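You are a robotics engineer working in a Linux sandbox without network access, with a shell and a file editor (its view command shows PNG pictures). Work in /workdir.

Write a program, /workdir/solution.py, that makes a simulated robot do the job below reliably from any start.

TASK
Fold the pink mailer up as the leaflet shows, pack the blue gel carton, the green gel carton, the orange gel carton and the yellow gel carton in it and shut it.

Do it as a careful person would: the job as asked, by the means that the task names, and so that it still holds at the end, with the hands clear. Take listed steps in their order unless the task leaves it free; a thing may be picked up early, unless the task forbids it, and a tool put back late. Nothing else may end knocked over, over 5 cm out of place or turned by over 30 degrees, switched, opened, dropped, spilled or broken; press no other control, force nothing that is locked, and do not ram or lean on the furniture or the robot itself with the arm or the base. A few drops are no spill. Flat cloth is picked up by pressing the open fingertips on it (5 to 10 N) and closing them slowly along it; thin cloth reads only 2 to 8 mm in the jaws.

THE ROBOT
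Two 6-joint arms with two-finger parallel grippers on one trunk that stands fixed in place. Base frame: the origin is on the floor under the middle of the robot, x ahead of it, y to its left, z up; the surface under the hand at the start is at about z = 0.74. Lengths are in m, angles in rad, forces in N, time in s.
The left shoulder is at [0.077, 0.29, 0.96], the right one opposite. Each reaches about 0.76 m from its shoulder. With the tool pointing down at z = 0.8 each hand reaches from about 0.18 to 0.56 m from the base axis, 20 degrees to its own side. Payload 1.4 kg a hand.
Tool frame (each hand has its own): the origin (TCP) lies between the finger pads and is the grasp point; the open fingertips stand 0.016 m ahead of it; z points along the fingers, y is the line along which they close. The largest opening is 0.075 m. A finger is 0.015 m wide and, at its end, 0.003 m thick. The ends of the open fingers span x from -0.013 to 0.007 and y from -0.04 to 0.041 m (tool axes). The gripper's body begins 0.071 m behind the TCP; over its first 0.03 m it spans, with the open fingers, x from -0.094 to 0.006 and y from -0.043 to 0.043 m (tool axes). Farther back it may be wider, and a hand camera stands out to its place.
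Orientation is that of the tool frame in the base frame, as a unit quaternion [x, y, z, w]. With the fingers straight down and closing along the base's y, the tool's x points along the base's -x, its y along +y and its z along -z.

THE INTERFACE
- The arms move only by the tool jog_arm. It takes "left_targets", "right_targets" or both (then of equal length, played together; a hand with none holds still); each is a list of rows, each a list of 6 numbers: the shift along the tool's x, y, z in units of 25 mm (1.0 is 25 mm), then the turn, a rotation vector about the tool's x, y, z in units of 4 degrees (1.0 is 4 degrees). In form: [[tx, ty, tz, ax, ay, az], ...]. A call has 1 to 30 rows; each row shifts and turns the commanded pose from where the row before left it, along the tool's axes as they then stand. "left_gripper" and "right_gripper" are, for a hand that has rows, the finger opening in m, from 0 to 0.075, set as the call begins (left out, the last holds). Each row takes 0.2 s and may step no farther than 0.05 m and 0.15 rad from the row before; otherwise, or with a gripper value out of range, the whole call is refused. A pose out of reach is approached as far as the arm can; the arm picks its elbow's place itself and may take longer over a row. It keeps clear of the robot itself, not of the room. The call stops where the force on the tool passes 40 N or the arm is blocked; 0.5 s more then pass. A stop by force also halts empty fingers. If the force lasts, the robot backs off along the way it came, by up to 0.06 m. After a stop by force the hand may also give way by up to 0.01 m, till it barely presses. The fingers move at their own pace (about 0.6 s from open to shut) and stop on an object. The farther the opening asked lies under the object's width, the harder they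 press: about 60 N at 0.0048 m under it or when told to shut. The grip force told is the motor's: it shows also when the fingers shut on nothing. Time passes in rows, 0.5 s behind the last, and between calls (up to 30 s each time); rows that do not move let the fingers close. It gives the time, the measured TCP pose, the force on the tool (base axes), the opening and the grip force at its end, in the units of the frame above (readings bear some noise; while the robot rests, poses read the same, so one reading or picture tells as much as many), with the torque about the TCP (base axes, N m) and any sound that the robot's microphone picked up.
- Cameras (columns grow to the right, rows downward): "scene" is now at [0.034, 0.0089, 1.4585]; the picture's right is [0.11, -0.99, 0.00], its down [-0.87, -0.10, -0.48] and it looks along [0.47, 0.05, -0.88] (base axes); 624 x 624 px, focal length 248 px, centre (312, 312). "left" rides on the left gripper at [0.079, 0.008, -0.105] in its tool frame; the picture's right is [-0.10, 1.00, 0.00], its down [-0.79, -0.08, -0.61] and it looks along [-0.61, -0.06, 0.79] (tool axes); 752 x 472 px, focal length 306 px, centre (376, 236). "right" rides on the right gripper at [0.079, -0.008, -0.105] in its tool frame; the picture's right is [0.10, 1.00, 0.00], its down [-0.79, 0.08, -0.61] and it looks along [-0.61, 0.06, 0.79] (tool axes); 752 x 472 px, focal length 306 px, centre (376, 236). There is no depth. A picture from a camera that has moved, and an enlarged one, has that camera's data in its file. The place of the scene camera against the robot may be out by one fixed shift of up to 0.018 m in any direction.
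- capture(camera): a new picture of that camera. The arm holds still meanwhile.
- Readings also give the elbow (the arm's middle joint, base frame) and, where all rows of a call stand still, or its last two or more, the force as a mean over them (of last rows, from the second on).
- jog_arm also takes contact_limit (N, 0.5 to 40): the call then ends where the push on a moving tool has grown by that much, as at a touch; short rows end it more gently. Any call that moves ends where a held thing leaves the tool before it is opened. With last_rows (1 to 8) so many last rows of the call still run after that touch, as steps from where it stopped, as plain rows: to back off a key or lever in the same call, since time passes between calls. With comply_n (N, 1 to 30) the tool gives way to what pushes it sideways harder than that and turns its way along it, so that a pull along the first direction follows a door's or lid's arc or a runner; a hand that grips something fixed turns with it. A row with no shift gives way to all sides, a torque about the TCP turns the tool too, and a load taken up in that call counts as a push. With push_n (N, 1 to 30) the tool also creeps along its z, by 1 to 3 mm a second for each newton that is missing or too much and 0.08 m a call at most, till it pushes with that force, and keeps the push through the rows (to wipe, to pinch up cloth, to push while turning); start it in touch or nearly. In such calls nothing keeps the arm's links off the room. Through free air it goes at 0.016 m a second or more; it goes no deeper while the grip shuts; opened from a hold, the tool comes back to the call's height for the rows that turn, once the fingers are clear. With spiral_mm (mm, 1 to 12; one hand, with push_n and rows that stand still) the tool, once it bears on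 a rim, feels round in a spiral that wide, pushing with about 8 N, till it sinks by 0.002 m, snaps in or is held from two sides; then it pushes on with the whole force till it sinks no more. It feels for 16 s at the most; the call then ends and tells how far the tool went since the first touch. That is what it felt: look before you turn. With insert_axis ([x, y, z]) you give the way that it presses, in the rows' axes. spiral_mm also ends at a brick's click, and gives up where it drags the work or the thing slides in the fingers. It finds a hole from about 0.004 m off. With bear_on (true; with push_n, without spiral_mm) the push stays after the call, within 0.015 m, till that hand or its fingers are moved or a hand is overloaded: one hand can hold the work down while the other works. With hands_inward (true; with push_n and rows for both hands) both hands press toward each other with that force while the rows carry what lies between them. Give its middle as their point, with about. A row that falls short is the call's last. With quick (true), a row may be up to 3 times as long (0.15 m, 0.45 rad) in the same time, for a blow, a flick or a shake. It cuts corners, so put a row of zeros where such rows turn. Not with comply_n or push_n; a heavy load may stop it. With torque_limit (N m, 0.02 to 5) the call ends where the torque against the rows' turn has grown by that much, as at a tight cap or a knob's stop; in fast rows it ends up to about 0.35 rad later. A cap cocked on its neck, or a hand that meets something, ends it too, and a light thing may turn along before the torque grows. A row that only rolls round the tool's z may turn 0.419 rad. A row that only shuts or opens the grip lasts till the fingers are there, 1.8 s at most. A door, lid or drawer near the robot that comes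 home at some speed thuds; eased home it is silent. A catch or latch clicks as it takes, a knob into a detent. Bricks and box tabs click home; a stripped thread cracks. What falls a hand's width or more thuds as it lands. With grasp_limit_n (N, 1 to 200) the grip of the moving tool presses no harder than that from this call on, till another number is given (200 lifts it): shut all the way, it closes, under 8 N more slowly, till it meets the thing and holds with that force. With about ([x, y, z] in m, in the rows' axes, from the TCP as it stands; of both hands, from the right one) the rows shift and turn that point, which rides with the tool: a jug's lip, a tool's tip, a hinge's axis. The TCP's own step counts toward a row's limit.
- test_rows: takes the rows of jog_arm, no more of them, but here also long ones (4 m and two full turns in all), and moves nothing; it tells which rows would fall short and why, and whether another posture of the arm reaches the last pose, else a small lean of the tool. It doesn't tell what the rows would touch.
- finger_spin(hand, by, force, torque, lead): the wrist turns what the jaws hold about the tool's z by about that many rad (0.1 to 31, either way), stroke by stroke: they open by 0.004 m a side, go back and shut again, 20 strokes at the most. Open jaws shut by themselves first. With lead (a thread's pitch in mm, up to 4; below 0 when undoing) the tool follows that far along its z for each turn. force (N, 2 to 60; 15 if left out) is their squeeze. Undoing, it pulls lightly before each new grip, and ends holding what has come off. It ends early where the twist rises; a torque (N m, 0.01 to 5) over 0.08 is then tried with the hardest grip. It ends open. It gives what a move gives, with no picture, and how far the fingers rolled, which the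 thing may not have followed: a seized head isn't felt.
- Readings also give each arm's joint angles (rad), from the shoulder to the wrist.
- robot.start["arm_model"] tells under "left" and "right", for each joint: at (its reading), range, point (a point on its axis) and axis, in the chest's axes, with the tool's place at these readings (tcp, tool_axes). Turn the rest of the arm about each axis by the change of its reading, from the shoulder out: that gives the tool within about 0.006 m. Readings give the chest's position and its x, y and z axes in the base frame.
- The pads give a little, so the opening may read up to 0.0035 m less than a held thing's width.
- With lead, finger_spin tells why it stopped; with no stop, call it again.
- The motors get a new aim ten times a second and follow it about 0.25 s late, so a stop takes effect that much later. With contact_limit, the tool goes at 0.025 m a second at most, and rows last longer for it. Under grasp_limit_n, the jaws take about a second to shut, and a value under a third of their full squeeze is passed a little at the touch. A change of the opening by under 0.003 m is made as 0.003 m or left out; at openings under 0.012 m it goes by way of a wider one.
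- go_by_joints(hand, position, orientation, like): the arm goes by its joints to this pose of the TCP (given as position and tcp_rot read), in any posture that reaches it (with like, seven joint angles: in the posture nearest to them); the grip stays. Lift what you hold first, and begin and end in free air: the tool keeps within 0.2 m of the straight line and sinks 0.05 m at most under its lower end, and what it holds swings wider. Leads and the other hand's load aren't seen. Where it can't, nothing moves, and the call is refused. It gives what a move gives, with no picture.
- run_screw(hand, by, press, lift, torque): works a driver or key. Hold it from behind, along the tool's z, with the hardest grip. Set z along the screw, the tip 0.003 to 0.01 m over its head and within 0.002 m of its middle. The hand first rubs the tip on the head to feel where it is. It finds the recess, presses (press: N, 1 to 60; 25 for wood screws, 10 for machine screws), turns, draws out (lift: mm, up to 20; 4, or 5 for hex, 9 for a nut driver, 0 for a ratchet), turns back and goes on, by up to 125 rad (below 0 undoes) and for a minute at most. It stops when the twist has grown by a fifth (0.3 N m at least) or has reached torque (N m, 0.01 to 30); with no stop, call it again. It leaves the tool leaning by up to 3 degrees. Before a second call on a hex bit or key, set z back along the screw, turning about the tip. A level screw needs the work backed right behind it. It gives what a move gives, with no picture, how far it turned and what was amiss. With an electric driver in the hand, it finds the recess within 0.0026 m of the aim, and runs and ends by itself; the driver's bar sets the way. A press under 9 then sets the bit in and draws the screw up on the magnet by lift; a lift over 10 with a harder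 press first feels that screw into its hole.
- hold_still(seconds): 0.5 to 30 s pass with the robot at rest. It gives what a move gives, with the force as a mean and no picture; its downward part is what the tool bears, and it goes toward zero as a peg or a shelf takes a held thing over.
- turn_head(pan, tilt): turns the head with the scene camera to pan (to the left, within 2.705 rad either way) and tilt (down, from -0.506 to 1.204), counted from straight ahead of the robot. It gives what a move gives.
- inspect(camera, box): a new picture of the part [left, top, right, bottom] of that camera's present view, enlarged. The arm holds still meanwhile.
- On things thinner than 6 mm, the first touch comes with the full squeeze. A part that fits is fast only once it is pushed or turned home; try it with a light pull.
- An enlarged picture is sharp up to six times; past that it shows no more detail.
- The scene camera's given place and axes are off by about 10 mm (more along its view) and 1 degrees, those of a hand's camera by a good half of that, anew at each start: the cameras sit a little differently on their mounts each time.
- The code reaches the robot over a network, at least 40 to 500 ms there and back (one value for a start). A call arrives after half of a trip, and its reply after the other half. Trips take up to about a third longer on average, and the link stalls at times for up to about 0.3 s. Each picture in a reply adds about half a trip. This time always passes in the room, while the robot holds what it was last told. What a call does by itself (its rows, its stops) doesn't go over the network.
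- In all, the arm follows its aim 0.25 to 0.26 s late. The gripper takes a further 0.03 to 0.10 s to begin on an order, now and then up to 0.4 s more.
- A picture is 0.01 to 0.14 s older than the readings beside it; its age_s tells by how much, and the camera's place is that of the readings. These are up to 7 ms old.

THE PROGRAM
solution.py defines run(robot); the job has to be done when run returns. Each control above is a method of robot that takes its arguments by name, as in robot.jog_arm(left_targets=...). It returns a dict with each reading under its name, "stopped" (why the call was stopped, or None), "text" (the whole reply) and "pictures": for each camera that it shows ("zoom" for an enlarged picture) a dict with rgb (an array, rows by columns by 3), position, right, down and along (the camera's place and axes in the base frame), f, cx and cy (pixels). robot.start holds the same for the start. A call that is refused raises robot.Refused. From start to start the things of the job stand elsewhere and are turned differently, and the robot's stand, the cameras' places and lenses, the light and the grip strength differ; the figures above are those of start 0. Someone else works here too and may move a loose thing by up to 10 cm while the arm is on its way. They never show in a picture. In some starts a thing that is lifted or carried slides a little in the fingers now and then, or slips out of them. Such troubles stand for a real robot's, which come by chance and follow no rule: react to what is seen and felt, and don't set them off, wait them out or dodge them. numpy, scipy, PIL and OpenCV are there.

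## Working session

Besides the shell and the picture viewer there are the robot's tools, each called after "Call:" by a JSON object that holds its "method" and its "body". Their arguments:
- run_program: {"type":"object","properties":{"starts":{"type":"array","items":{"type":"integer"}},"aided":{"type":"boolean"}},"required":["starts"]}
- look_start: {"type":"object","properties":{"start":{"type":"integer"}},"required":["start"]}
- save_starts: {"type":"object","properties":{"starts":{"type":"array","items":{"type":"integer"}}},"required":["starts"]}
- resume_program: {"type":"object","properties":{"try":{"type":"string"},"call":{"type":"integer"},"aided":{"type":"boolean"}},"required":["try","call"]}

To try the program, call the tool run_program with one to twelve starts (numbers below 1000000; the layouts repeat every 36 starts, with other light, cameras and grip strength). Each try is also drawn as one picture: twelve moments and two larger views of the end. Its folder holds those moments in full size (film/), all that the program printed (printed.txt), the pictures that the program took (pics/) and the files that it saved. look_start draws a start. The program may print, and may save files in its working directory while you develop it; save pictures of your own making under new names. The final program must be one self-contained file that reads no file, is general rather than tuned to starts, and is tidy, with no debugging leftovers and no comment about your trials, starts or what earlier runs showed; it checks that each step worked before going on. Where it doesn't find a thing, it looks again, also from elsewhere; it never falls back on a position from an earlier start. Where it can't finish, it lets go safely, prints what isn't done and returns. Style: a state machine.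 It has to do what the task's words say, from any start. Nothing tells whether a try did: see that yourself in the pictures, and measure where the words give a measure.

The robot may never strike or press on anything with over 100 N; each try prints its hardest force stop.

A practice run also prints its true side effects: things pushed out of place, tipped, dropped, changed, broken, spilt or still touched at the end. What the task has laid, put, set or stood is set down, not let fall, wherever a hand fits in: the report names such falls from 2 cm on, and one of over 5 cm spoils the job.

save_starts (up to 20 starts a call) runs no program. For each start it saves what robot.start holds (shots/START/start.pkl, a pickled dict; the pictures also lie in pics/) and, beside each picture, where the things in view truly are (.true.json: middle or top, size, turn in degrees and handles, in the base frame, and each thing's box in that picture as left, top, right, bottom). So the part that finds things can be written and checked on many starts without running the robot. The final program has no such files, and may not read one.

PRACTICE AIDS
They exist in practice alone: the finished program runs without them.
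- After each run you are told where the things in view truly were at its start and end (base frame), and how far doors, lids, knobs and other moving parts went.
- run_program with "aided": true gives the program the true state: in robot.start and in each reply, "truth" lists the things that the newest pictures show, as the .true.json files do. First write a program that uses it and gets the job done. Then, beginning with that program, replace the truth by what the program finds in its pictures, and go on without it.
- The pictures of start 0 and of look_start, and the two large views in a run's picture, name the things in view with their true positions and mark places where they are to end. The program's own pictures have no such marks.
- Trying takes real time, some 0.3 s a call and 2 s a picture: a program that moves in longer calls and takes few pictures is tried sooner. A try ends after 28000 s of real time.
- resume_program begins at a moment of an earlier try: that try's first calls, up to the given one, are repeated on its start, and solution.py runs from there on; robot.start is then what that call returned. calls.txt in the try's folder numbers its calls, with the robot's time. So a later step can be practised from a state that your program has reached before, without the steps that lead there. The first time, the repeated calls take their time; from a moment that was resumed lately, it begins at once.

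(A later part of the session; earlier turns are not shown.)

```bash
cd /workdir && cat src/37_moves.py
```

```text
# ---------------------------------------------------------------- the tracks of the single folds

OVERFOLD = 140 * DEG
HOLD_PRESS, CINCH_PRESS, SEAT_PRESS = 18.0, 11.0, 11.0
FINGER_BACK = np.array([-30.0, 0.0, -16.0])
CREASE = 1.3
PRY_BACK, PINCH_DEPTH = 4.0, 18.0


def kept(angle):
    """The angle that a crease springs back to from a fold."""
    return 0.64 * (angle - 10 * DEG)


def combinations(*choices):
    return [column.ravel() for column in np.meshgrid(*choices, indexing='ij')]


def tip_reach(axes, normal):
    """How far a fingertip stands out from its middle in some direction."""
    x, y, z = np.moveaxis(normal @ axes, -1, 0)
    return (5.0 * abs(x) + 1.5 * abs(y) + 1.5 * (1 + z))[..., None]


def on_outside(mailer, name, flat, axes):
    """Where the shut fingertips are when they lie at a point behind a panel and the fingers touch its face or edge.

    Also gives how far the tips then stand off the panel.
    """
    panel, balls = PANELS[name], hand_balls(0, FINE_FINGER)[:2 * len(FINE_FINGER)]
    local = np.reshape(flat, (-1, 1, 3)) + (balls[:, :3] - TIP) @ np.swapaxes(mailer.frames[name][1].T @ axes, -1, -2)
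    beyond = np.maximum((local @ panel.normals.T - panel.offsets).max(-1), 0)
    radii = balls[:, 3]
    depth = np.where(beyond < radii, local[..., 2] + np.sqrt(np.maximum(radii ** 2 - beyond ** 2, 0)), 0).max(-1)
    return mailer.point(name, flat - np.multiply.outer(depth + BOARD / 2, UP)), depth


def panel_spot(name, out, along):
    """The flat point of a panel that lies so far out from its crease and at that place along it."""
    panel = PANELS[name]
    return panel.hinge + np.multiply.outer(out, panel.outward) + np.multiply.outer(along, abs(panel.axis))


def jaw_axes(closing, pointing, sign, lean):
    """Tools that close along a line and, from pointing one way, lean about that line."""
    y = np.multiply.outer(sign, closing)
    z = np.multiply.outer(np.cos(lean), pointing) + np.multiply.outer(np.sin(lean), np.cross(closing, pointing))
    return np.stack([np.cross(y, z), y, z], -1)


def pry_press(squeeze, roll):
    """How hard the inner finger has to press; less once the rising panel keeps it from sliding."""
    return (squeeze + 2.5) * np.interp(roll, [20 * DEG, 45 * DEG], [1.0, 0.72])


def pry_track(angles, name, length, places, top, squeeze=20.0):
    """One finger presses the parent just behind the crease, the other takes the edge, and the hand rolls over."""
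    mailer, panel, rest = at_origin(angles), PANELS[name], angles.get(name, 0.0)
    sign, lean, along = combinations([1, -1], np.arange(-30, 31, 7.5) * DEG, places)
    axes = jaw_axes(panel.outward, -UP, sign, lean)
    width = length * np.cos(rest) + BOARD / 2 * np.sin(rest) + PRY_BACK
    anchor = panel_spot(name, -PRY_BACK, along) + UP * (TABLE + BOARD + 5.5 * abs(np.sin(lean))[:, None])
    held = [other for other in PANELS if name in (other, PANELS[other].parent) and other != 'lid']

    def station(roll, angle, gap, back=0.0, **more):
        rolled = turn(roll * panel.axis)
        return Station(mailer.folded({name: angle}), anchor + rolled @ (panel.outward * gap / 2 + UP * back),
                       rolled @ axes, gap, held=held, **more)

    level = -BOARD / width if rest < 5 * DEG else 0.0
    stations = [station(level, rest, width + 4, 30 + 2 * length * np.sin(rest), touch=False, cost=8 * lean ** 2),
                station(level, rest, width + 4, 3)]
    inner = np.outer(sign, (0, -width / 2, 0))
    stations += [station(roll, rest + roll - level, width, force=-UP * pry_press(squeeze, roll), spot=TIP + inner)
                 for roll in np.linspace(level, top, 6)]
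    stations += [station(top, kept(rest + top), width + 4, back, touch=back < 10) for back in (2, 35)]
    return Track(stations, name=name, width=width, inner=inner, top=top, squeeze=squeeze)


def hold_track(shapes, spots):
    """The shut fingers press on the base, or across the top of a double wall, while the mailer takes some shapes."""
    spots = np.array(spots, float)
    ways = GRID[(GRID[:, 2, 2] < -0.45) & (np.arange(len(GRID)) % 2 == 0)]
    if spots[0, 2] > WALL:
        ways = GRID[(GRID[:, 2, 2] < -0.75) & (abs(GRID[:, 0, 0]) > 0.7) & (abs(GRID[:, 2, 0]) < 0.45)]
    axes = np.tile(ways, (len(spots), 1, 1))
    tips = np.repeat(spots + UP * TABLE, len(ways), 0) + UP * tip_reach(axes, UP)
    held = flap_names(1) + flap_names(-1) + ear_names(1) + ear_names(-1) if spots[0, 2] > WALL else []
    press = Station(shapes[0], tips, axes, force=-UP * HOLD_PRESS, held=held, cost=2 * axes[:, 2, 0] ** 2 * bool(held))
    press.allow_for(shapes[1:], held)
    above = [Station(shape, tips + UP * 25, axes, touch=False) for shape in (shapes[0], shapes[-1])]
    return Track([above[0], Station(shapes[0], tips + UP * 2, axes, held=held), press, above[1]])


def ear_names(side):
    return [f'{SIDES[side]} {wall} ear' for wall in ('front', 'back')]


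def cinch_track(angles, side):
    """The slanted backs of the open fingers press on two ears and close, which stands the front and back walls up."""
    mailer, ears, spots = at_origin(angles), ear_names(side), []
    for ear, end in zip(ears, (-1, 1)):
        edge = np.c_[np.array(EAR_SHAPE[3:5]) * (side, end), (0, 0)]
        spots.append(edge[0] + np.interp(44.0, end * mailer.point(ear, edge)[:, 1], (0, 1)) * (edge[1] - edge[0]))
    upright = {'front': 94 * DEG, 'back': 94 * DEG, **dict.fromkeys(ears, 92 * DEG)}
    sign, lean, swing = combinations([1, -1], np.array([32, 36, 40]) * DEG, np.array([-8, 0, 8]) * DEG)
    stations = []
    for share in np.linspace(0, 1, 6):
        shape = mailer.folded({name: angles[name] + share * (angle - angles[name]) for name, angle in upright.items()})
        near, far = (shape.point(ear, spot) for ear, spot in zip(ears, spots))
        closing = unit((far - near) * (0, 1, 1))
        axes = about(2, swing) @ jaw_axes(closing, unit(closing * closing[2] - UP), sign, sign * lean)
        tips, gap = (near + far) / 2 + axes @ (TIP - FINGER_BACK), min(np.linalg.norm(far - near) - 14, 75.0)
        if not stations:
            stations = [Station(shape, tips + UP * 40, axes, gap, touch=False, cost=10 * (lean - 38 * DEG) ** 2 + 10 * swing ** 2),
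                        Station(shape, tips + UP * 10, axes, gap, held=ears)]
        stations.append(Station(shape, tips, axes, gap, held=ears, force=-UP * CINCH_PRESS, spot=FINGER_BACK))
    return Track(stations + [Station(shape, tips + UP * 45, axes, gap, touch=False)])


def free_track(stations, **facts):
    return Track(stations, GRID_NEIGHBOURS, GRID_STEP_COST, **facts)


def push_station(mailer, name, spot, moments=None, away=0.0, back=0.0, deepest=14.0):
    """The shut fingers touch the outside of a panel and bend some creases, or stand away from it or drawn back."""
    tips, depth = on_outside(mailer, name, spot, GRID)
    force = np.zeros(3)
    if moments:
        rates = [np.cross(mailer.way(crease, PANELS[crease].axis), mailer.point(name, spot) - mailer.point(crease, PANELS[crease].hinge))
                 for crease in moments]
        force = np.linalg.lstsq(rates, list(moments.values()), rcond=None)[0]
        force = force if len(moments) > 1 else mailer.way(name, UP) * (force @ force) / (force @ mailer.way(name, UP) + 1e-9)
    return Station(mailer, tips - away * mailer.way(name, UP) - back * GRID[:, :, 2], GRID, touch=not back, force=force,
                   held=[] if away else [name], cost=0.3 * shortfall(-depth, -0.4 * deepest, -deepest))


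def stroke_stations(shapes, name, spots, moments, deepest=14.0):
    """The shut fingers come to a panel, push it through some shapes and go away."""
    return ([push_station(shapes[0], name, spots[0], away=16.0, back=25.0), push_station(shapes[0], name, spots[0], away=8.0)]
            + [push_station(*each[:1], name, *each[1:], deepest=deepest) for each in zip(shapes, spots, moments)]
            + [push_station(shapes[-1], name, spots[-1], away=10.0, back=25.0)])


def fold_angles(first, last):
    """The angles of a crease on the way to a fold and, in three steps, back to where it then rests."""
    return np.r_[np.linspace(first, last, 2 + int((last - first) / (14 * DEG))), np.linspace(last, kept(last), 4)[1:]]


def crease_moments(name, angles, rest):
    """The moment of a panel's crease while it goes through some angles; it grows no further once the crease gives."""
    outline, panel = PANELS[name].outline, PANELS[name]
    length = np.ptp(outline[abs((outline - panel.hinge) @ panel.outward) < 0.1] @ panel.axis)
    most = np.maximum(np.maximum.accumulate(angles), rest / 0.64 + 10 * DEG)
    return CREASE * length * (angles - kept(most)) / (most - kept(most))


def ear_track(angles, name, last):
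    """The shut fingers come in behind an ear, push it over and let it spring back.

    They slide down the ear as it turns inward, which keeps its wall from being pushed over.
    """
    mailer, wall, folds = at_origin(angles), PANELS[name].parent, fold_angles(angles[name], last)
    heights = np.interp(np.maximum.accumulate(folds), [70 * DEG, 130 * DEG, 150 * DEG], [34.0, 20.0, 16.0])
    spots = panel_spot(name, np.full(len(folds), 52.0), PANELS[wall].outward[1] * (HALF_DEPTH + heights))
    shapes = [mailer.folded({name: angle}) for angle in folds]
    stations = stroke_stations(shapes, name, spots, [{name: moment} for moment in crease_moments(name, folds, angles[name])])
    if wall == 'back':
        for station in stations:
            station.allow_for([station.mailer.folded({wall: angles[wall] + sway * DEG}) for sway in (-8, 8)], [name, wall])
    return free_track(stations)


def stepping(count, steps, reach=1):
    """Neighbours and their costs for ways whose last choice, one of some steps, may change from station to station."""
    index = np.arange(count)[:, None]
    change = np.clip(index % steps + np.arange(-reach, reach + 1), 0, steps - 1) - index % steps
    return index + change, 0.02 * change ** 2


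def pinch_ways(name, edges, pointing, slants, bends=(0.0,)):
    """Ways to pinch a panel by its faces, coming in over one of some edge points and bending its crease some more.

    Gives two functions of the mailer's shape: the fingertips and tools that pinch, and the stations that lead there.
    """
    panel, edges = PANELS[name], np.c_[edges, np.zeros(len(edges))]
    sign, slant, index, bend = combinations([1, -1], slants, np.arange(len(edges)), bends)
    grip = jaw_axes(UP, pointing, sign, slant)

    def pinch(shape, depth=PINCH_DEPTH):
        origin, axes = shape.frames[name]
        bent = axes @ turn(np.multiply.outer(bend, panel.axis))
        return origin + axes @ panel.hinge + apply(bent, edges[index] + depth * grip[:, :, 2] - panel.hinge), bent @ grip

    def lead_in(lying, pinched, cost=0.0):
        axes = pinch(pinched)[1]
        tips = lying.point(name, edges[index]) + PINCH_DEPTH * axes[:, :, 2] + 12 * sign[:, None] * axes[:, :, 1]
        return [Station(lying, tips - 40 * axes[:, :, 2], axes, 42.0, touch=False),
                Station(lying, tips, axes, 42.0, cost=cost)]

    return pinch, lead_in, bend


def wall_stations(shapes, name, pinch, held, costs):
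    """A pinched wall goes through some shapes; the hand presses the base on the table, which takes the crease's moment."""
    angles = np.array([shape.angles[name] for shape in shapes])
    moments = crease_moments(name, angles, 0.0)
    panel, stations = PANELS[name], []
    for shape, moment, cost in zip(shapes, moments, costs):
        tips, axes = pinch(shape)
        press = 3 + moment / 80
        along = np.outer(np.clip(tips[:, 0], -90, 90), (1, 0, 0))
        centre = shape.point('base', panel.hinge + along - moment / press * panel.outward)
        stations.append(Station(shape, tips, axes, BOARD, held=held, force=-UP * press, cost=cost,
                                spot=TIP + apply(np.swapaxes(axes, 1, 2), centre - tips)))
    return stations + [Station(shape, *pinch(shape), 30.0, held=held),
                       Station(shape, *pinch(shape, -30.0), 30.0, touch=False)]


def front_track(angles, lead, last):
    """The fingers come down over the edge of the front wall, pinch it and fold it over."""
    mailer, edges = at_origin(angles), [(u, -LID_AT) for u in (-80, -45, 45, 80)]
    pinch, lead_in, _ = pinch_ways('front', edges, (0, 1, 0), np.arange(-60, 61, 10) * DEG)
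    shapes = [mailer.folded({'front': angle}) for angle in fold_angles(angles['front'] + lead, last)]
    return Track(lead_in(mailer, shapes[0]) + wall_stations(shapes, 'front', pinch, ['front'], np.zeros(len(shapes))))


def back_track(angles, side, lead, last):
    """The fingers pinch a back ear that stands off the table, and straighten it while they fold the back wall."""
    mailer, ear, bends = at_origin(angles), f'{SIDES[side]} back ear', np.arange(-20, 71, 10) * DEG
    edges = [(side * u, v) for u, v in ((142, 125), (151, 120), (159, 116), (167, 108), (167, 96))]
    slants = np.r_[32:60:4, 60:101:8] * DEG
    pinch, lead_in, bend = pinch_ways(ear, edges, (0, -1, 0), -side * slants, bends)
    shapes = [mailer.folded({'back': angle, ear: 0.0}) for angle in fold_angles(angles['back'] + lead, last)]
    costs = [np.where(bend > 4 * max(90 * DEG - shape.angles['back'], 0) + DEG, np.inf, 0.3 * bend ** 2)
             for shape in shapes]
    stations = lead_in(mailer, shapes[0], shortfall(-abs(bend - angles[ear]), -15 * DEG, -45 * DEG))
    stations += wall_stations(shapes, 'back', pinch, ['back', ear], costs)
    return Track(stations, *stepping(len(bend), len(bends), 2), bend=bend)


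def flap_names(side):
    return [f'{SIDES[side]} {part}' for part in ('outer', 'top', 'inner')]


def flap_ways(side):
    """Upright tools that close across a side flap, their places along it and their costs."""
    sign, lean, along = combinations([1, -1], np.arange(-40, 41, 8) * DEG, [-30.0, -20.0, -10.0, 0.0, 10.0])
    return jaw_axes(np.array([side, 0.0, 0.0]), -UP, sign, lean), along, lean ** 2


def under(mailer, name, out, along, axes):
    """Where a fingertip is when it touches the outside of a panel."""
    normal = mailer.way(name, UP)
    return mailer.point(name, panel_spot(name, out, along)) - normal * (BOARD / 2 + tip_reach(axes, normal))


def flap_shape(mailer, side, degrees):
    return mailer.folded(dict(zip(flap_names(side), np.array(degrees) * DEG)))


# Angles of the outer wall, its top and the inner wall; how far out on the last the finger lies; its push; the tool's tilt.
LIFT = [(8, 5, 28, 53, 0.8, 52), (22, 8, 32, 51, 1.6, 52), (43, 9, 34, 49, 1.8, 50), (63, 9, 35, 48, 1.9, 47),
        (79, 9, 35, 48, 2.0, 44), (88, 10, 37, 48, 2.3, 42), (76, 7, 31, 48, 1.5, 44), (63, 3, 25, 48, 0.8, 46),
        (51, 0, 19, 48, 0, 48)]
ROLL = [(58, 53, 15, 34, 0.7, 52), (70, 55, 16, 34, 1.1, 50), (79, 53, 16, 34, 0.8, 42), (88, 51, 15, 34, 0.5, 34),
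        (90, 64, 21, 34, 2.0, 22), (90, 76, 28, 34, 3.3, 11), (90, 86, 36, 35, 4.7, 0), (90, 88, 52, 42, 4.0, 0),
        (90, 88, 62, 48, 3.4, 0), (90, 86, 76, 50, 3.4, 0), (90, 70, 110, 51, 0, 0)]
CURL_DEPTH = 6.5


def lift_track(angles, side, steepness):
    """The shut fingers go under a side flap and stand its outer wall up."""
    names = flap_names(side)
    mailer, inner, (upright, along, cost) = at_origin(angles), names[2], flap_ways(side)
    panel, edge, stations = PANELS[inner], 61 * np.cos(angles[inner]), []
    axes = turn(-steepness * LIFT[0][-1] * DEG * panel.axis) @ upright
    for out, height in ((edge + 26, 24), (edge + 14, 4), (edge - 8, 2.5)):
        tips = panel_spot(inner, out, along) + UP * (TABLE + height + tip_reach(axes, UP))
        stations.append(Station(mailer, tips, axes, touch=height < 20, held=names if out < edge else [], cost=cost))
    for *folds, out, push, tilt in LIFT:
        shape, axes = flap_shape(mailer, side, folds), turn(-steepness * tilt * DEG * panel.axis) @ upright
        tips = under(shape, inner, out, along, axes)
        stations.append(Station(shape, tips, axes, held=names, force=push * shape.way(inner, UP)))
    return Track(stations + [Station(shape, tips + 20 * panel.outward - 20 * axes[:, :, 2], axes, touch=False)])


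def curl_track(angles, side, last):
    """The fingers take a raised side flap down to its top strip, so that only the strip's outer crease can give."""
    names = outer, top, inner = flap_names(side)
    mailer, panel = at_origin(angles), PANELS[inner]
    sign, slant, along = combinations([1, -1], np.arange(-32, 33, 8) * DEG, [-40.0, -20.0, 0.0, 20.0, 40.0])
    grip = jaw_axes(UP, -panel.outward, sign, slant)

    def pinch(shape, back=0.0):
        axes = shape.frames[inner][1] @ grip
        return shape.point(inner, panel_spot(inner, 5.5 * abs(np.sin(slant)) - CURL_DEPTH, along)) - back * axes[:, :, 2], axes

    stations = [Station(mailer, *pinch(mailer, 90.0), 28.0, touch=False, cost=4 * slant ** 2),
                Station(mailer, *pinch(mailer), 28.0, held=names)]
    folds = fold_angles(angles[top] + angles[inner] - 8 * DEG, last)
    for angle, moment in zip(folds, crease_moments(top, folds, angles[top])):
        shape = mailer.folded({outer: angles[outer] - 0.12 * (angle - folds[0]), top: angle, inner: 8 * DEG})
        stations.append(Station(shape, *pinch(shape), BOARD, held=names, force=-1.3 * moment / WALL * shape.way(outer, UP)))
    return Track(stations + [Station(shape, *pinch(shape), 20.0, held=names),
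                             Station(shape, *pinch(shape, 90.0), 20.0, touch=False)])


def roll_track(angles, side, steepness):
    """One finger stands the outer wall up; the other rolls the curled flap over the ears and down inside."""
    names = outer, top, inner = flap_names(side)
    mailer, panel, (upright, along, cost) = at_origin(angles), PANELS[inner], flap_ways(side)
    held = names + ear_names(side)
    rest = [angles[name] / DEG for name in names]
    stations = []
    for *folds, out, push, tilt in [(*rest, 34, 0.0, 52)] + ROLL:
        shape = flap_shape(mailer, side, folds)
        tilted = turn(-tilt * DEG * np.interp(folds[0], [60, 88], [steepness, 1]) * panel.axis)
        axes, across, normal = tilted @ upright, tilted @ panel.outward, shape.way(outer, UP)
        tips, gap, prop = under(shape, inner, out, along, axes), 44.0, 0.0
        if folds[0] > 65:
            gap = (BOARD / 2 + (tips.mean(0) - shape.point(outer, PANELS[outer].hinge)) @ normal) / -(across @ normal)
            prop = (3.9 * (folds[0] - 46) - push * (out + WALL * np.cos(sum(folds[1:]) * DEG))) / 58 * (push > 0)
        tips = tips + across * gap / 2
        if not stations:
            away = -shape.way(inner, UP)
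            stations = [Station(shape, tips + 15 * away - 30 * axes[:, :, 2], axes, gap, touch=False, cost=cost),
                        Station(shape, tips + 8 * away, axes, gap)]
        stations.append(Station(shape, tips, axes, gap, held=held, force=push * shape.way(inner, UP) + prop * normal))
    return Track(stations + [Station(shape, tips - UP * 8, axes, gap, held=held, force=-UP * SEAT_PRESS),
                             Station(shape, tips, axes, 24.0, held=held), Station(shape, tips + UP * 70, axes, 24.0, touch=False)])


def drag_track(angles, count):
    """The fingers come down over the standing front wall and keep hold of it for some stations."""
    mailer, edges = at_origin(angles), [(u, -LID_AT) for u in (-70, -40, 40, 70)]
    pinch = pinch_ways('front', edges, (0, 1, 0), np.arange(-50, 51, 10) * DEG)[0]
    ends = [Station(mailer, *pinch(mailer, -25.0), 30.0, touch=False), Station(mailer, *pinch(mailer), 30.0, held=['front'])]
    return Track(ends + [Station(mailer, *pinch(mailer), BOARD, held=['front'])] * count + ends[::-1])


def pinched_stations(shapes, name, pinch, cost=0.0, forces=None, centres=None):
    """The fingers come over a standing panel, pinch it, take it through some shapes and let go."""
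    stations = [Station(shapes[0], *pinch(shapes[0], -30.0), 30.0, touch=False, cost=cost),
                Station(shapes[0], *pinch(shapes[0]), 30.0, held=[name])]
    for k, shape in enumerate(shapes):
        tips, axes = pinch(shape)
        push = {} if forces is None else dict(force=forces[k], spot=TIP + apply(np.swapaxes(axes, 1, 2), centres[k] - tips))
        stations.append(Station(shape, tips, axes, BOARD, held=[name], **push))
    return stations + [Station(shape, *pinch(shape), 30.0, held=[name]), Station(shape, *pinch(shape, -30.0), 30.0, touch=False)]


def wing_track(angles, side, last):
    """The fingers pinch a wing of the standing lid and fold it over."""
    mailer, name = at_origin(angles), f'{SIDES[side]} wing'
    edges = [(side * u, v) for u, v in ((138, 238), (150, 233), (150.6, 220), (150.6, 205))]
    pinch = pinch_ways(name, edges, (0, -1, 0), -side * np.arange(0, 91, 7.5) * DEG)[0]
    flat = (pinch(mailer)[0] - mailer.frames[name][0]) @ mailer.frames[name][1]
    cost = shortfall(-(flat @ PANELS[name].normals.T - PANELS[name].offsets).max(1), 13.0, 7.0)
    return Track(pinched_stations([mailer.folded({name: angle}) for angle in fold_angles(angles[name], last)], name, pinch, cost))


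def tuck_track(angles, lid, last):
    """The fingers pinch the tuck flap of the standing lid and fold it over, while the lid leans to some angle."""
    mailer, folds = at_origin(angles), fold_angles(angles['tuck'], last)
    pinch = pinch_ways('tuck', [(u, 315.0) for u in (-50, 0, 50)], (0, -1, 0), np.arange(-60, 61, 10) * DEG)[0]
    shapes = [mailer.folded({'tuck': angle, 'lid': angles['lid'] + lid * np.sin(np.pi / 2 * share)})
              for angle, share in zip(folds, np.clip((folds - kept(last)) / (last - kept(last)), 0, 1))]
    forces = [-moment / LID_DEPTH * shape.way('lid', UP) for shape, moment in zip(shapes, crease_moments('tuck', folds, angles['tuck']))]
    return Track(pinched_stations(shapes, 'tuck', pinch, 0.0, forces, [shape.point('lid', PANELS['lid'].hinge) for shape in shapes]))


def tuck_in_track(angles, along):
    """A fingertip bends the tuck flap in and draws the lid down with it, till the flap is behind the front wall."""
    mailer, lid, lean = at_origin(angles), angles['lid'], np.pi / 2 - angles['back']
    tucks = np.r_[np.linspace(angles['tuck'], 110 * DEG, 4), np.array([110, 110, 110, 110, 110, 109, 106, 103, 99]) * DEG]
    lids = np.r_[[lid] * 3, np.linspace(lid + 5 * DEG, 71 * DEG + lean, 7), [71 * DEG + lean] * 3]
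    shares = np.r_[np.ones(10), 0.7, 0.35, 0]
    moments = [{'lid': share * one, 'tuck': share * other} for share, one, other in
               zip(shares, crease_moments('lid', lids, lid), crease_moments('tuck', tucks, angles['tuck']))]
    shapes = [mailer.folded({'lid': one, 'tuck': other}) for one, other in zip(lids, tucks)]
    return free_track(stroke_stations(shapes, 'tuck', [panel_spot('tuck', 34.0, along)] * len(shapes), moments, 7.0))


def shut_track(angles):
    """The fingertips press the lid down."""
    mailer, shut = at_origin(angles), np.pi - angles['back']
    lids = np.r_[np.linspace(angles['lid'], shut + 2 * DEG, 5), shut + np.array([1, 0, -3]) * DEG]
    shapes = [mailer.folded({'lid': angle, 'tuck': 95 * DEG}) for angle in lids]
    moments = [{'lid': 115.0 * push} for push in (1, 4, 5, 6, 10, 6, 2, 0)]
    return free_track(stroke_stations(shapes, 'lid', [panel_spot('lid', 115.0, 0.0)] * len(shapes), moments, 7.0))


CARTON = np.array([85.0, 36.0, 36.0])
CARTON_PLACES = [(69.0, 12 * DEG), (-69.0, -12 * DEG), (23.0, 0.0), (-23.0, 0.0)]
CARTON_GAP, CARTON_DEPTH = 54.0, 18.0


def pack_track(mailer, carton, place):
    """The fingers take a carton by its sides, and set it down in the mailer with its length from front to back."""
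    shape, (across, tilt) = at_origin(mailer.angles), CARTON_PLACES[place]
    end, sign, lean, shift, twist = combinations([0, np.pi], [1, -1], np.arange(0, 57, 7) * DEG, [-12.0, 0.0, 12.0],
                                                 np.array([-24, -12, 0, 12, 24]) * DEG)
    grip = jaw_axes(np.array([0.0, 1.0, 0.0]), -UP, sign, -lean)
    spot = np.outer(shift, (1, 0, 0)) + UP * (CARTON[2] / 2 - CARTON_DEPTH) + 4 * np.sin(lean)[:, None] * UP
    lying = mailer.axes.T @ carton.axes @ about(2, end) @ about(0, twist)
    tips, axes = (carton.middle - mailer.place * (1, 1, 0)) @ mailer.axes + apply(lying, spot), lying @ grip
    cost = 2 * twist ** 2 + (shift / 30) ** 2 + 0.3 * lean ** 2
    stations = [Station(shape, tips - 65 * axes[:, :, 2], axes, CARTON_GAP, touch=False, cost=cost),
                Station(shape, tips, axes, CARTON_GAP), Station(shape, tips + UP * 60, axes, CARTON[1], touch=False)]
    packed = about(1, -tilt) @ about(2, np.pi / 2)
    middle = np.array([across, -4.0, TABLE + BOARD + CARTON[2] / 2 * (np.cos(tilt) + abs(np.sin(tilt)))])
    tips, axes = middle + spot @ packed.T, packed @ grip
    stations += [Station(shape, tips + offset, axes, gap) for offset, gap in (
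        ((0, -4, 75), CARTON[1]), ((0, 0, 30), CARTON[1]), ((0, 0, 0), CARTON[1] + 5), (-65 * axes[:, :, 2], CARTON[1] + 5))]
    return Track(stations, spot=spot, grip=grip)
```

```bash
cd /workdir && cat src/40_motion.py src/60_hands.py
```

```text
# ---------------------------------------------------------------- moving the arms

NOMINAL_MOUNT = {1: ((79.0, 7.6, -105.2), (-28.45, -31.36, 91.84)), -1: ((79.0, -8.0, -104.2), (-30.55, -27.71, 81.17))}
FLEX_PER_NM = np.array([0, 0, 0, 0.6, 0.6, 0.6]) * DEG
MOST_BIAS = np.array([0.06, 0.06, 0.06, 0.12, 0.12, 0.08])
STICTION = np.array([0.26, 0.70, 0.44, 0.41, 0.44, 0.40]) * DEG


class Arm:
    """One arm. Postures are true joint angles: the readings corrected by what its camera has shown."""

    def __init__(self, name, side):
        self.name, self.side = name, side
        self.offsets = np.zeros(6)
        place, rotation = NOMINAL_MOUNT[side]
        self.mount = np.array(place), turn(np.array(rotation) * DEG)
        self.reading = self.command = self.aim = self.load = None
        self.gap = self.opening = 75.0
        self.lean, self.bias = np.zeros(6), np.zeros(6)
        self.adrift = True

    def read(self, reply):
        angles = reply[self.name + '_joint angles']
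        self.reading = np.array([-self.side * angles[0], angles[1], angles[3], angles[4],
                                 self.side * (angles[5] - np.pi / 2), -self.side * angles[6]])
        self.gap = 1000 * reply[self.name + '_finger_gap']

    def true(self, reading):
        return reading + self.offsets - FLEX_PER_NM * gravity_load(reading)

    def as_read(self, q):
        return q - self.offsets + FLEX_PER_NM * gravity_load(q)

    @property
    def q(self):
        return self.true(self.reading)

    @property
    def pose(self):
        return tool_pose(self.q, self.side)

    @property
    def lag(self):
        """From where the fingertips are to where they are meant to be."""
        tcp, axes = tool_pose(self.aim, self.side)
        return tcp + axes @ TIP - self.point()

    def point(self, spot=TIP):
        tcp, axes = self.pose
        return tcp + axes @ spot

    def posture(self, point, axes, spot=TIP):
        """The posture that brings a spot of the tool to a point."""
        return joints_for(point - apply(axes, spot), axes, self.side)

    def balls(self):
        return arm_balls(self.q, self.side, self.gap)

    def commands(self, path, force=None, spot=TIP):
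        """Commands that take the soft, sticking joints along a path while a spot of the tool pushes with a force."""
        leans = []
        for step in np.diff(np.vstack([self.aim, path]), axis=0):
            self.lean = np.clip(self.lean + step / (0.08 * DEG), -1, 1)
            leans.append(self.lean)
        self.aim = path[-1]
        commands = self.as_read(path) + STICTION * np.array(leans) + self.bias
        if force is not None:
            rates = spot_rates(path, self.side, np.reshape(spot, (-1, 1, 3)))
            commands = commands + apply(rates, np.asarray(force, float)) / STIFFNESS
        return commands

    def correct(self):
        """Push harder toward where the arm is meant to be, up to a limit."""
        error = self.aim - self.q
        self.bias = np.clip(self.bias + error - np.clip(error, -0.1 * DEG, 0.1 * DEG), -MOST_BIAS, MOST_BIAS)

    def rows_to(self, commands):
        """Rows of jog_arm that lead from the present command through the given ones."""
        places, axes = tool_pose(np.vstack([self.command, commands]), self.side)
        back = np.swapaxes(axes[:-1], 1, 2)
        return np.c_[apply(back, np.diff(places, axis=0)) / 25, turn_vector(back @ axes[1:]) / (4 * DEG)].tolist()


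class Body:
    """Both arms and the link to the robot."""

    def __init__(self, robot):
        self.robot = robot
        self.arms = self.left, self.right = Arm('left', 1), Arm('right', -1)
        self.heard = ''
        self.log = []  #DBG
        self.take(robot.start)
        for arm in self.arms:
            arm.command, arm.aim = arm.reading, arm.q

    def other(self, arm):
        return self.arms[arm is self.left]

    def take(self, reply):
        self.reply = reply
        self.heard += reply.get('heard') or ''
        for arm in self.arms:
            arm.read(reply)
            self.log.append((arm.name, arm.command, arm.reading, reply['t'], reply.get('stopped')))  #DBG

    def anchor(self, arm, reading):
        """Give the arm an absolute command, so that the rows start from a known pose."""
        tcp, axes = tool_pose(reading, arm.side)
        arm.command, arm.adrift = reading, False
        self.take(self.robot.go_by_joints(hand=arm.name, position=(tcp / 1000).tolist(),
                                          orientation=Rotation.from_matrix(axes).as_quat().tolist()))
        arm.aim = arm.true(reading)

    def move(self, arm, path, force=None, spot=TIP, **options):
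        self.send({arm: arm.commands(np.atleast_2d(path), force, spot)}, **options)

    def wait(self, seconds):
        self.take(self.robot.hold_still(seconds=seconds))

    def settle(self, arm, tolerance=0.7):
        """Nudge a free arm until its readings are where it is meant to be."""
        for _ in range(4):
            error = arm.aim - arm.q
            if np.linalg.norm(error * JOINT_REACH) < 1.5 * tolerance:
                break
            wrong = abs(error * JOINT_REACH) > tolerance / 2
            lean = np.where(wrong, np.sign(error), arm.lean)
            step = wrong * error + 0.85 * STICTION * (lean - arm.lean)
            arm.lean = lean
            self.send({arm: np.array([arm.command + step] * 2)})

    def send(self, commands, **options):
        """Play joint commands (one a row) for one or both arms."""
        count = max(map(len, commands.values()))
        commands = {arm: rows[np.minimum(np.arange(count), len(rows) - 1)] for arm, rows in commands.items()}
        sizes = np.max([np.linalg.norm(np.reshape(arm.rows_to(rows), (-1, 2, 3)), axis=2).max(1)
                        for arm, rows in commands.items()], axis=0)
        clock = np.r_[0, np.cumsum(np.floor(sizes / 1.8) + 1)]
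        ticks = np.arange(1, clock[-1] + 1)
        commands = {arm: np.stack([np.interp(ticks, clock, column) for column in np.vstack([arm.command, rows]).T], 1)
                    for arm, rows in commands.items()}
        first = 0
        while first < len(ticks):
            call, parts = dict(options), {arm: rows[first:first + 30] for arm, rows in commands.items()}
            for arm, part in parts.items():
                call[arm.name + '_targets'], call[arm.name + '_gripper'] = arm.rows_to(part), arm.opening / 1000
                arm.command = part[-1]
            self.take(self.robot.jog_arm(**call))
            stopped, first = self.reply['stopped'], first + 30
            if stopped or 'short by' in self.reply['text']:
                for arm in commands:
                    arm.command, arm.adrift = arm.reading, True
                if not stopped or 'left the tool' not in stopped or any(arm.load is not None for arm in commands):
                    for arm in commands:
                        arm.aim = arm.q
                    raise Trouble(f"the arm was stopped: {stopped or self.reply['text']}")
                first += int(re.search(r'row (\d+)', stopped)[1]) - 31


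def timed(path, scene, side, gap):
    """Postures along a path, one for each row; the rows are the shorter, the nearer the arm is to something."""
    fine = np.vstack([path[0]] + [joint_line(a, b, 5.0) for a, b in zip(path, path[1:])])
    step = np.clip(0.5 * minimum_filter1d(scene.room(fine[1:], side, gap, 80.0), 15), 9.0, 40.0)
    places, axes = tool_pose(fine, side)
    turns = np.linalg.norm(turn_vector(np.swapaxes(axes[:-1], 1, 2) @ axes[1:]), axis=1)
    cost = np.maximum(np.linalg.norm(np.diff(places, axis=0), axis=1) / step, turns / np.minimum(0.11, step / 150))
    clock = np.r_[0, np.cumsum(cost + 1e-9)]
    ticks = np.linspace(0, clock[-1], int(clock[-1]) + 2)[1:]
    return np.stack([np.interp(ticks, clock, column) for column in fine.T], 1)


def straight(corners, side, step, turn_step=3 * DEG):
    """Postures, one for each row, that take the fingertips along straight lines through some postures.

    Also gives for each how many corners lie behind it.
    """
    tcp, axes = tool_pose(np.asarray(corners), side)
    tips, turns = tcp + axes @ TIP, turn_vector(np.swapaxes(axes[:-1], 1, 2) @ axes[1:])
    rows = np.maximum(np.linalg.norm(np.diff(tips, axis=0), axis=1) / step, np.linalg.norm(turns, axis=1) / turn_step)
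    clock = np.r_[0, np.cumsum(rows + 1e-6)]
    progress = np.interp(np.linspace(0, clock[-1], int(clock[-1]) + 2)[1:], clock, np.arange(len(tips)))
    k = np.minimum(progress.astype(int), len(turns) - 1)
    share = (progress - k)[:, None]
    axes = axes[k] @ turn(turns[k] * share)
    path = joints_for(tips[k] + share * (tips[k + 1] - tips[k]) - axes @ TIP, axes, side)
    return np.where(np.isnan(path), np.asarray(corners)[k + 1], path), progress


def between(values, progress):
    values = np.asarray(values, float)
    return np.stack([np.interp(progress, np.arange(len(values)), column) for column in values.T], -1)
# ---------------------------------------------------------------- carrying out the tracks

PARKED = np.array([1.2, 0.1, 1.7, 1.3, 0.0, 0.0])


class Hands:
    """Takes the arms along their plans."""

    def __init__(self, body):
        self.body, self.mailer, self.blocks = body, None, []

    def arm(self, plan):
        return self.body.arms[plan.side < 0]

    def go(self, arm, q, load=None, room=32.0):
        scene = Scene(self.mailer, self.blocks, self.body.other(arm).balls(), load)
        self.body.move(arm, timed(find_path(scene, arm.side, arm.opening, arm.aim, q, room), scene, arm.side, arm.opening))

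    def park(self, arm):
        parked = PARKED * (arm.side, 1, 1, 1, 1, 1)
        if abs(arm.aim - parked).max() > 0.05:
            self.go(arm, parked)

    def slide(self, arm, corners, step=8.0, **options):
        """Take the fingertips along straight lines from where they are through some postures."""
        self.body.move(arm, straight([arm.aim, *corners], arm.side, step)[0], **options)

    def stay(self, arm, rows, force=None, spot=TIP, **options):
        self.body.move(arm, [arm.aim] * rows, force, spot, **options)

    def draw_back(self, arm, distance):
        tcp, axes = tool_pose(arm.aim, arm.side)
        q = joints_for(tcp - distance * axes[:, 2], axes, arm.side)
        self.slide(arm, [q if joint_room(q) > 0 else joints_for(tcp + distance * UP, axes, arm.side)])

    def reach(self, plan):
        """Bring an arm to the second station of its plan."""
        arm = self.arm(plan)
        arm.opening = plan.track.stations[0].gap
        self.go(arm, plan.q[0])
        self.slide(arm, plan.q[1:2], grasp_limit_n=200)
        self.body.settle(arm)
        return arm

    def pry(self, plan):
        """Lift a flat panel by its edge far enough to leave it standing off the table."""
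        arm, body, facts = self.reach(plan), self.body, plan.track.facts
        panel, width, inner = PANELS[facts['name']], facts['width'], facts['inner'][plan.ways[0]]
        tcp, axes = tool_pose(plan.q[2], arm.side)
        rolls = np.arange(0, facts['top'] + BOARD / width, 1.5 * DEG)
        path = arm.posture(tcp + axes @ (TIP + inner),
                           turn(np.multiply.outer(rolls, self.mailer.way(panel.parent, panel.axis))) @ axes, TIP + inner)
        presses = np.outer(pry_press(facts['squeeze'], rolls), -UP)
        press = presses[0]
        body.move(arm, [plan.q[2]] * 3, press / 4, TIP - 0.3 * inner)
        arm.opening = width - 1
        self.stay(arm, 2, press / 4, TIP - 0.3 * inner)
        self.stay(arm, 4, np.outer([0.4, 0.7, 1, 1], press), TIP + 0.2 * inner)
        arm.opening = width - 16
        self.stay(arm, 4, press, TIP + 0.2 * inner, grasp_limit_n=facts['squeeze'])
        self.stay(arm, 3, press, TIP + np.outer([0.5, 0.8, 1], inner))
        self.note('shut', arm)  #DBG
        for part in np.array_split(np.arange(len(path)), 3):
            if arm.gap > arm.opening + 0.8:
                body.move(arm, path[part], presses[part], TIP + inner)
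                press = presses[part[-1]]
                self.note('roll', arm)  #DBG
        if arm.gap > arm.opening + 0.8:
            body.wait(6)
        self.stay(arm, 5, np.outer([0.8, 0.6, 0.4, 0.2, 0.1], press), TIP + inner)
        arm.opening = min(arm.gap + 6, 75.0)
        self.stay(arm, 2)
        self.draw_back(arm, 35.0)
        self.note('off', arm)  #DBG

    def pushes(self, plan, first, last, step=4.0):
        """Postures, forces and their spots for the rows from one station of a plan to another."""
        stations, ways = plan.track.stations[first:last + 1], plan.ways[first:last + 1]
        path, progress = straight(plan.q[np.r_[first:last + 1, last]], plan.side, step, step * 0.6 * DEG)
        forces = [np.zeros(3) if station.force is None else self.mailer.axes @ station.force for station in stations]
        return path, between(forces, progress), between([s.spot[way] for s, way in zip(stations, ways)], progress)

    def follow(self, plan, first, last, **options):
        self.body.move(self.arm(plan), *self.pushes(plan, first, last), **options)
        self.note('at %d' % last, self.arm(plan))  #DBG

    def steer(self, plan, first, last, rows=5):
        """Follow stations in short moves, and after each make up for what the card has pushed the arm aside."""
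        arm, (path, forces, spots) = self.arm(plan), self.pushes(plan, first, last)
        start, end = (plan.track.stations[k].gap for k in (first, last))
        count = min(len(path), max(1 + len(path) // (rows + 1), int(abs(end - start) / 5)))
        for part in np.array_split(np.arange(len(path)), count):
            gap = start + (end - start) * (part.mean() + 1) / len(path)
            arm.opening = 0.0 if gap < 6 else max(gap, 12.5)
            self.body.move(arm, path[part], forces[part], spots[part])
            arm.correct()
        self.note('at %d' % last, arm)  #DBG

    def relax(self, arm):
        for share in (0.5, 0.0):
            arm.bias = share * arm.bias
            self.stay(arm, 1)

    def pinch(self, arm, q, force=200):
        """Shut the fingers on a panel while going to a posture."""
        arm.opening = 0.0
        self.body.move(arm, np.r_[np.linspace(arm.aim, q, 4)[1:], [q] * 3], grasp_limit_n=force)
        self.note('pinch', arm)  #DBG
        if not 0.3 * BOARD < arm.gap < 3 * BOARD:
            raise Trouble('the fingers missed the card')

    def overfold(self, plan, holder=None, force=200):
        """Pinch a wall and fold it far over, wait till its crease has given, bring it back and let go."""
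        if holder:
            self.hold(holder)
        arm, top = self.reach(plan), len(plan.q) - 6
        self.pinch(arm, plan.q[2], force)
        for k in range(2, top, 2):
            self.follow(plan, k, min(k + 2, top))
        self.body.wait(9)
        self.note('held', arm, True)  #DBG
        self.follow(plan, top, top + 4)
        arm.opening = plan.track.stations[-1].gap
        self.stay(arm, 2)
        self.slide(arm, plan.q[-1:])
        self.note('off', arm)  #DBG
        if holder:
            self.unhold(holder)

    def hold(self, plan):
        """Press the mailer down, and follow the stations that are left with the same force."""
        arm, stations = self.reach(plan), plan.track.stations
        force, spot = stations[2].force, stations[2].spot[plan.ways[2]]
        self.slide(arm, plan.q[2:3], 4.0)
        self.note('touch', arm)  #DBG
        self.stay(arm, 6, np.outer([0.15, 0.3, 0.5, 0.75, 1, 1], force), spot)
        self.note('hold', arm)  #DBG
        for k in range(3, len(stations) - 1):
            force = force + np.clip(0.2 * arm.lag * (1, 1, 0), -1, 1)
            arm.opening = stations[k].gap
            self.body.move(arm, plan.q[k], force, spot)
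            self.note('cinch', arm)  #DBG

    def unhold(self, plan):
        arm, station = self.arm(plan), plan.track.stations[2]
        self.stay(arm, 5, np.outer([0.75, 0.5, 0.3, 0.15, 0], station.force), station.spot[plan.ways[2]])
        self.slide(arm, plan.q[-1:])

    def stroke(self, plan, holder):
        """Push a panel far over with the fingertips and wait till its crease has given."""
        self.hold(holder)
        arm, top = self.reach(plan), len(plan.q) - 5
        for k in range(1, top, 3):
            self.steer(plan, k, min(k + 3, top))
        for _ in range(3):
            self.body.wait(2)
            arm.correct()
            self.stay(arm, 1, *[part[-1] for part in self.pushes(plan, top, top)[1:]])
        self.note('held', arm, True)  #DBG
        self.steer(plan, top, top + 3)
        self.relax(arm)
        self.slide(arm, plan.q[-1:])
        self.unhold(holder)

    def roll(self, plan, holder):
        """Roll a side flap over the ears and squeeze the double wall till its tabs have clicked."""
        self.hold(holder)
        arm, stations = self.reach(plan), plan.track.stations
        for k in range(1, len(stations) - 4):
            self.steer(plan, k, k + 1)
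            if np.linalg.norm(arm.lag) > 15:
                raise Trouble('the side wall is stuck')
        self.relax(arm)
        clicked = any(self.seat(plan, squeeze) for squeeze in (6, 9, 6))
        self.slide(arm, plan.q[-1:])
        self.unhold(holder)
        return clicked

    def seat(self, plan, squeeze):
        """Squeeze a double wall flat, then stroke it downward with a light grip; tells whether its tabs clicked."""
        arm, press = self.arm(plan), plan.track.stations[-3].force
        arm.opening, self.body.heard = 0.0, ''
        self.stay(arm, 4, grasp_limit_n=200)
        self.note('squeezed', arm)  #DBG
        self.stay(arm, 4, grasp_limit_n=squeeze)
        self.body.move(arm, np.linspace(arm.aim, plan.q[-3], 5)[1:], np.outer([0.4, 0.7, 1, 1], press))
        self.stay(arm, 4, np.outer([1, 0.7, 0.3, 0], press))
        self.note('seated', arm)  #DBG
        arm.opening = plan.track.stations[-1].gap
        self.stay(arm, 2)
        self.slide(arm, plan.q[-2:-1], grasp_limit_n=200)
        return 'click' in self.body.heard

    def drag(self, plan, end):
        """Take the mailer by its front wall and slide it over the table."""
        arm = self.reach(plan)
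        self.pinch(arm, plan.q[2])
        self.slide(arm, plan.q[3:-2], 6.0)
        self.body.settle(arm)
        self.mailer, arm.opening = end, plan.track.stations[-1].gap
        self.stay(arm, 2)
        self.note('dragged', arm)  #DBG
        self.slide(arm, plan.q[-1:])
```

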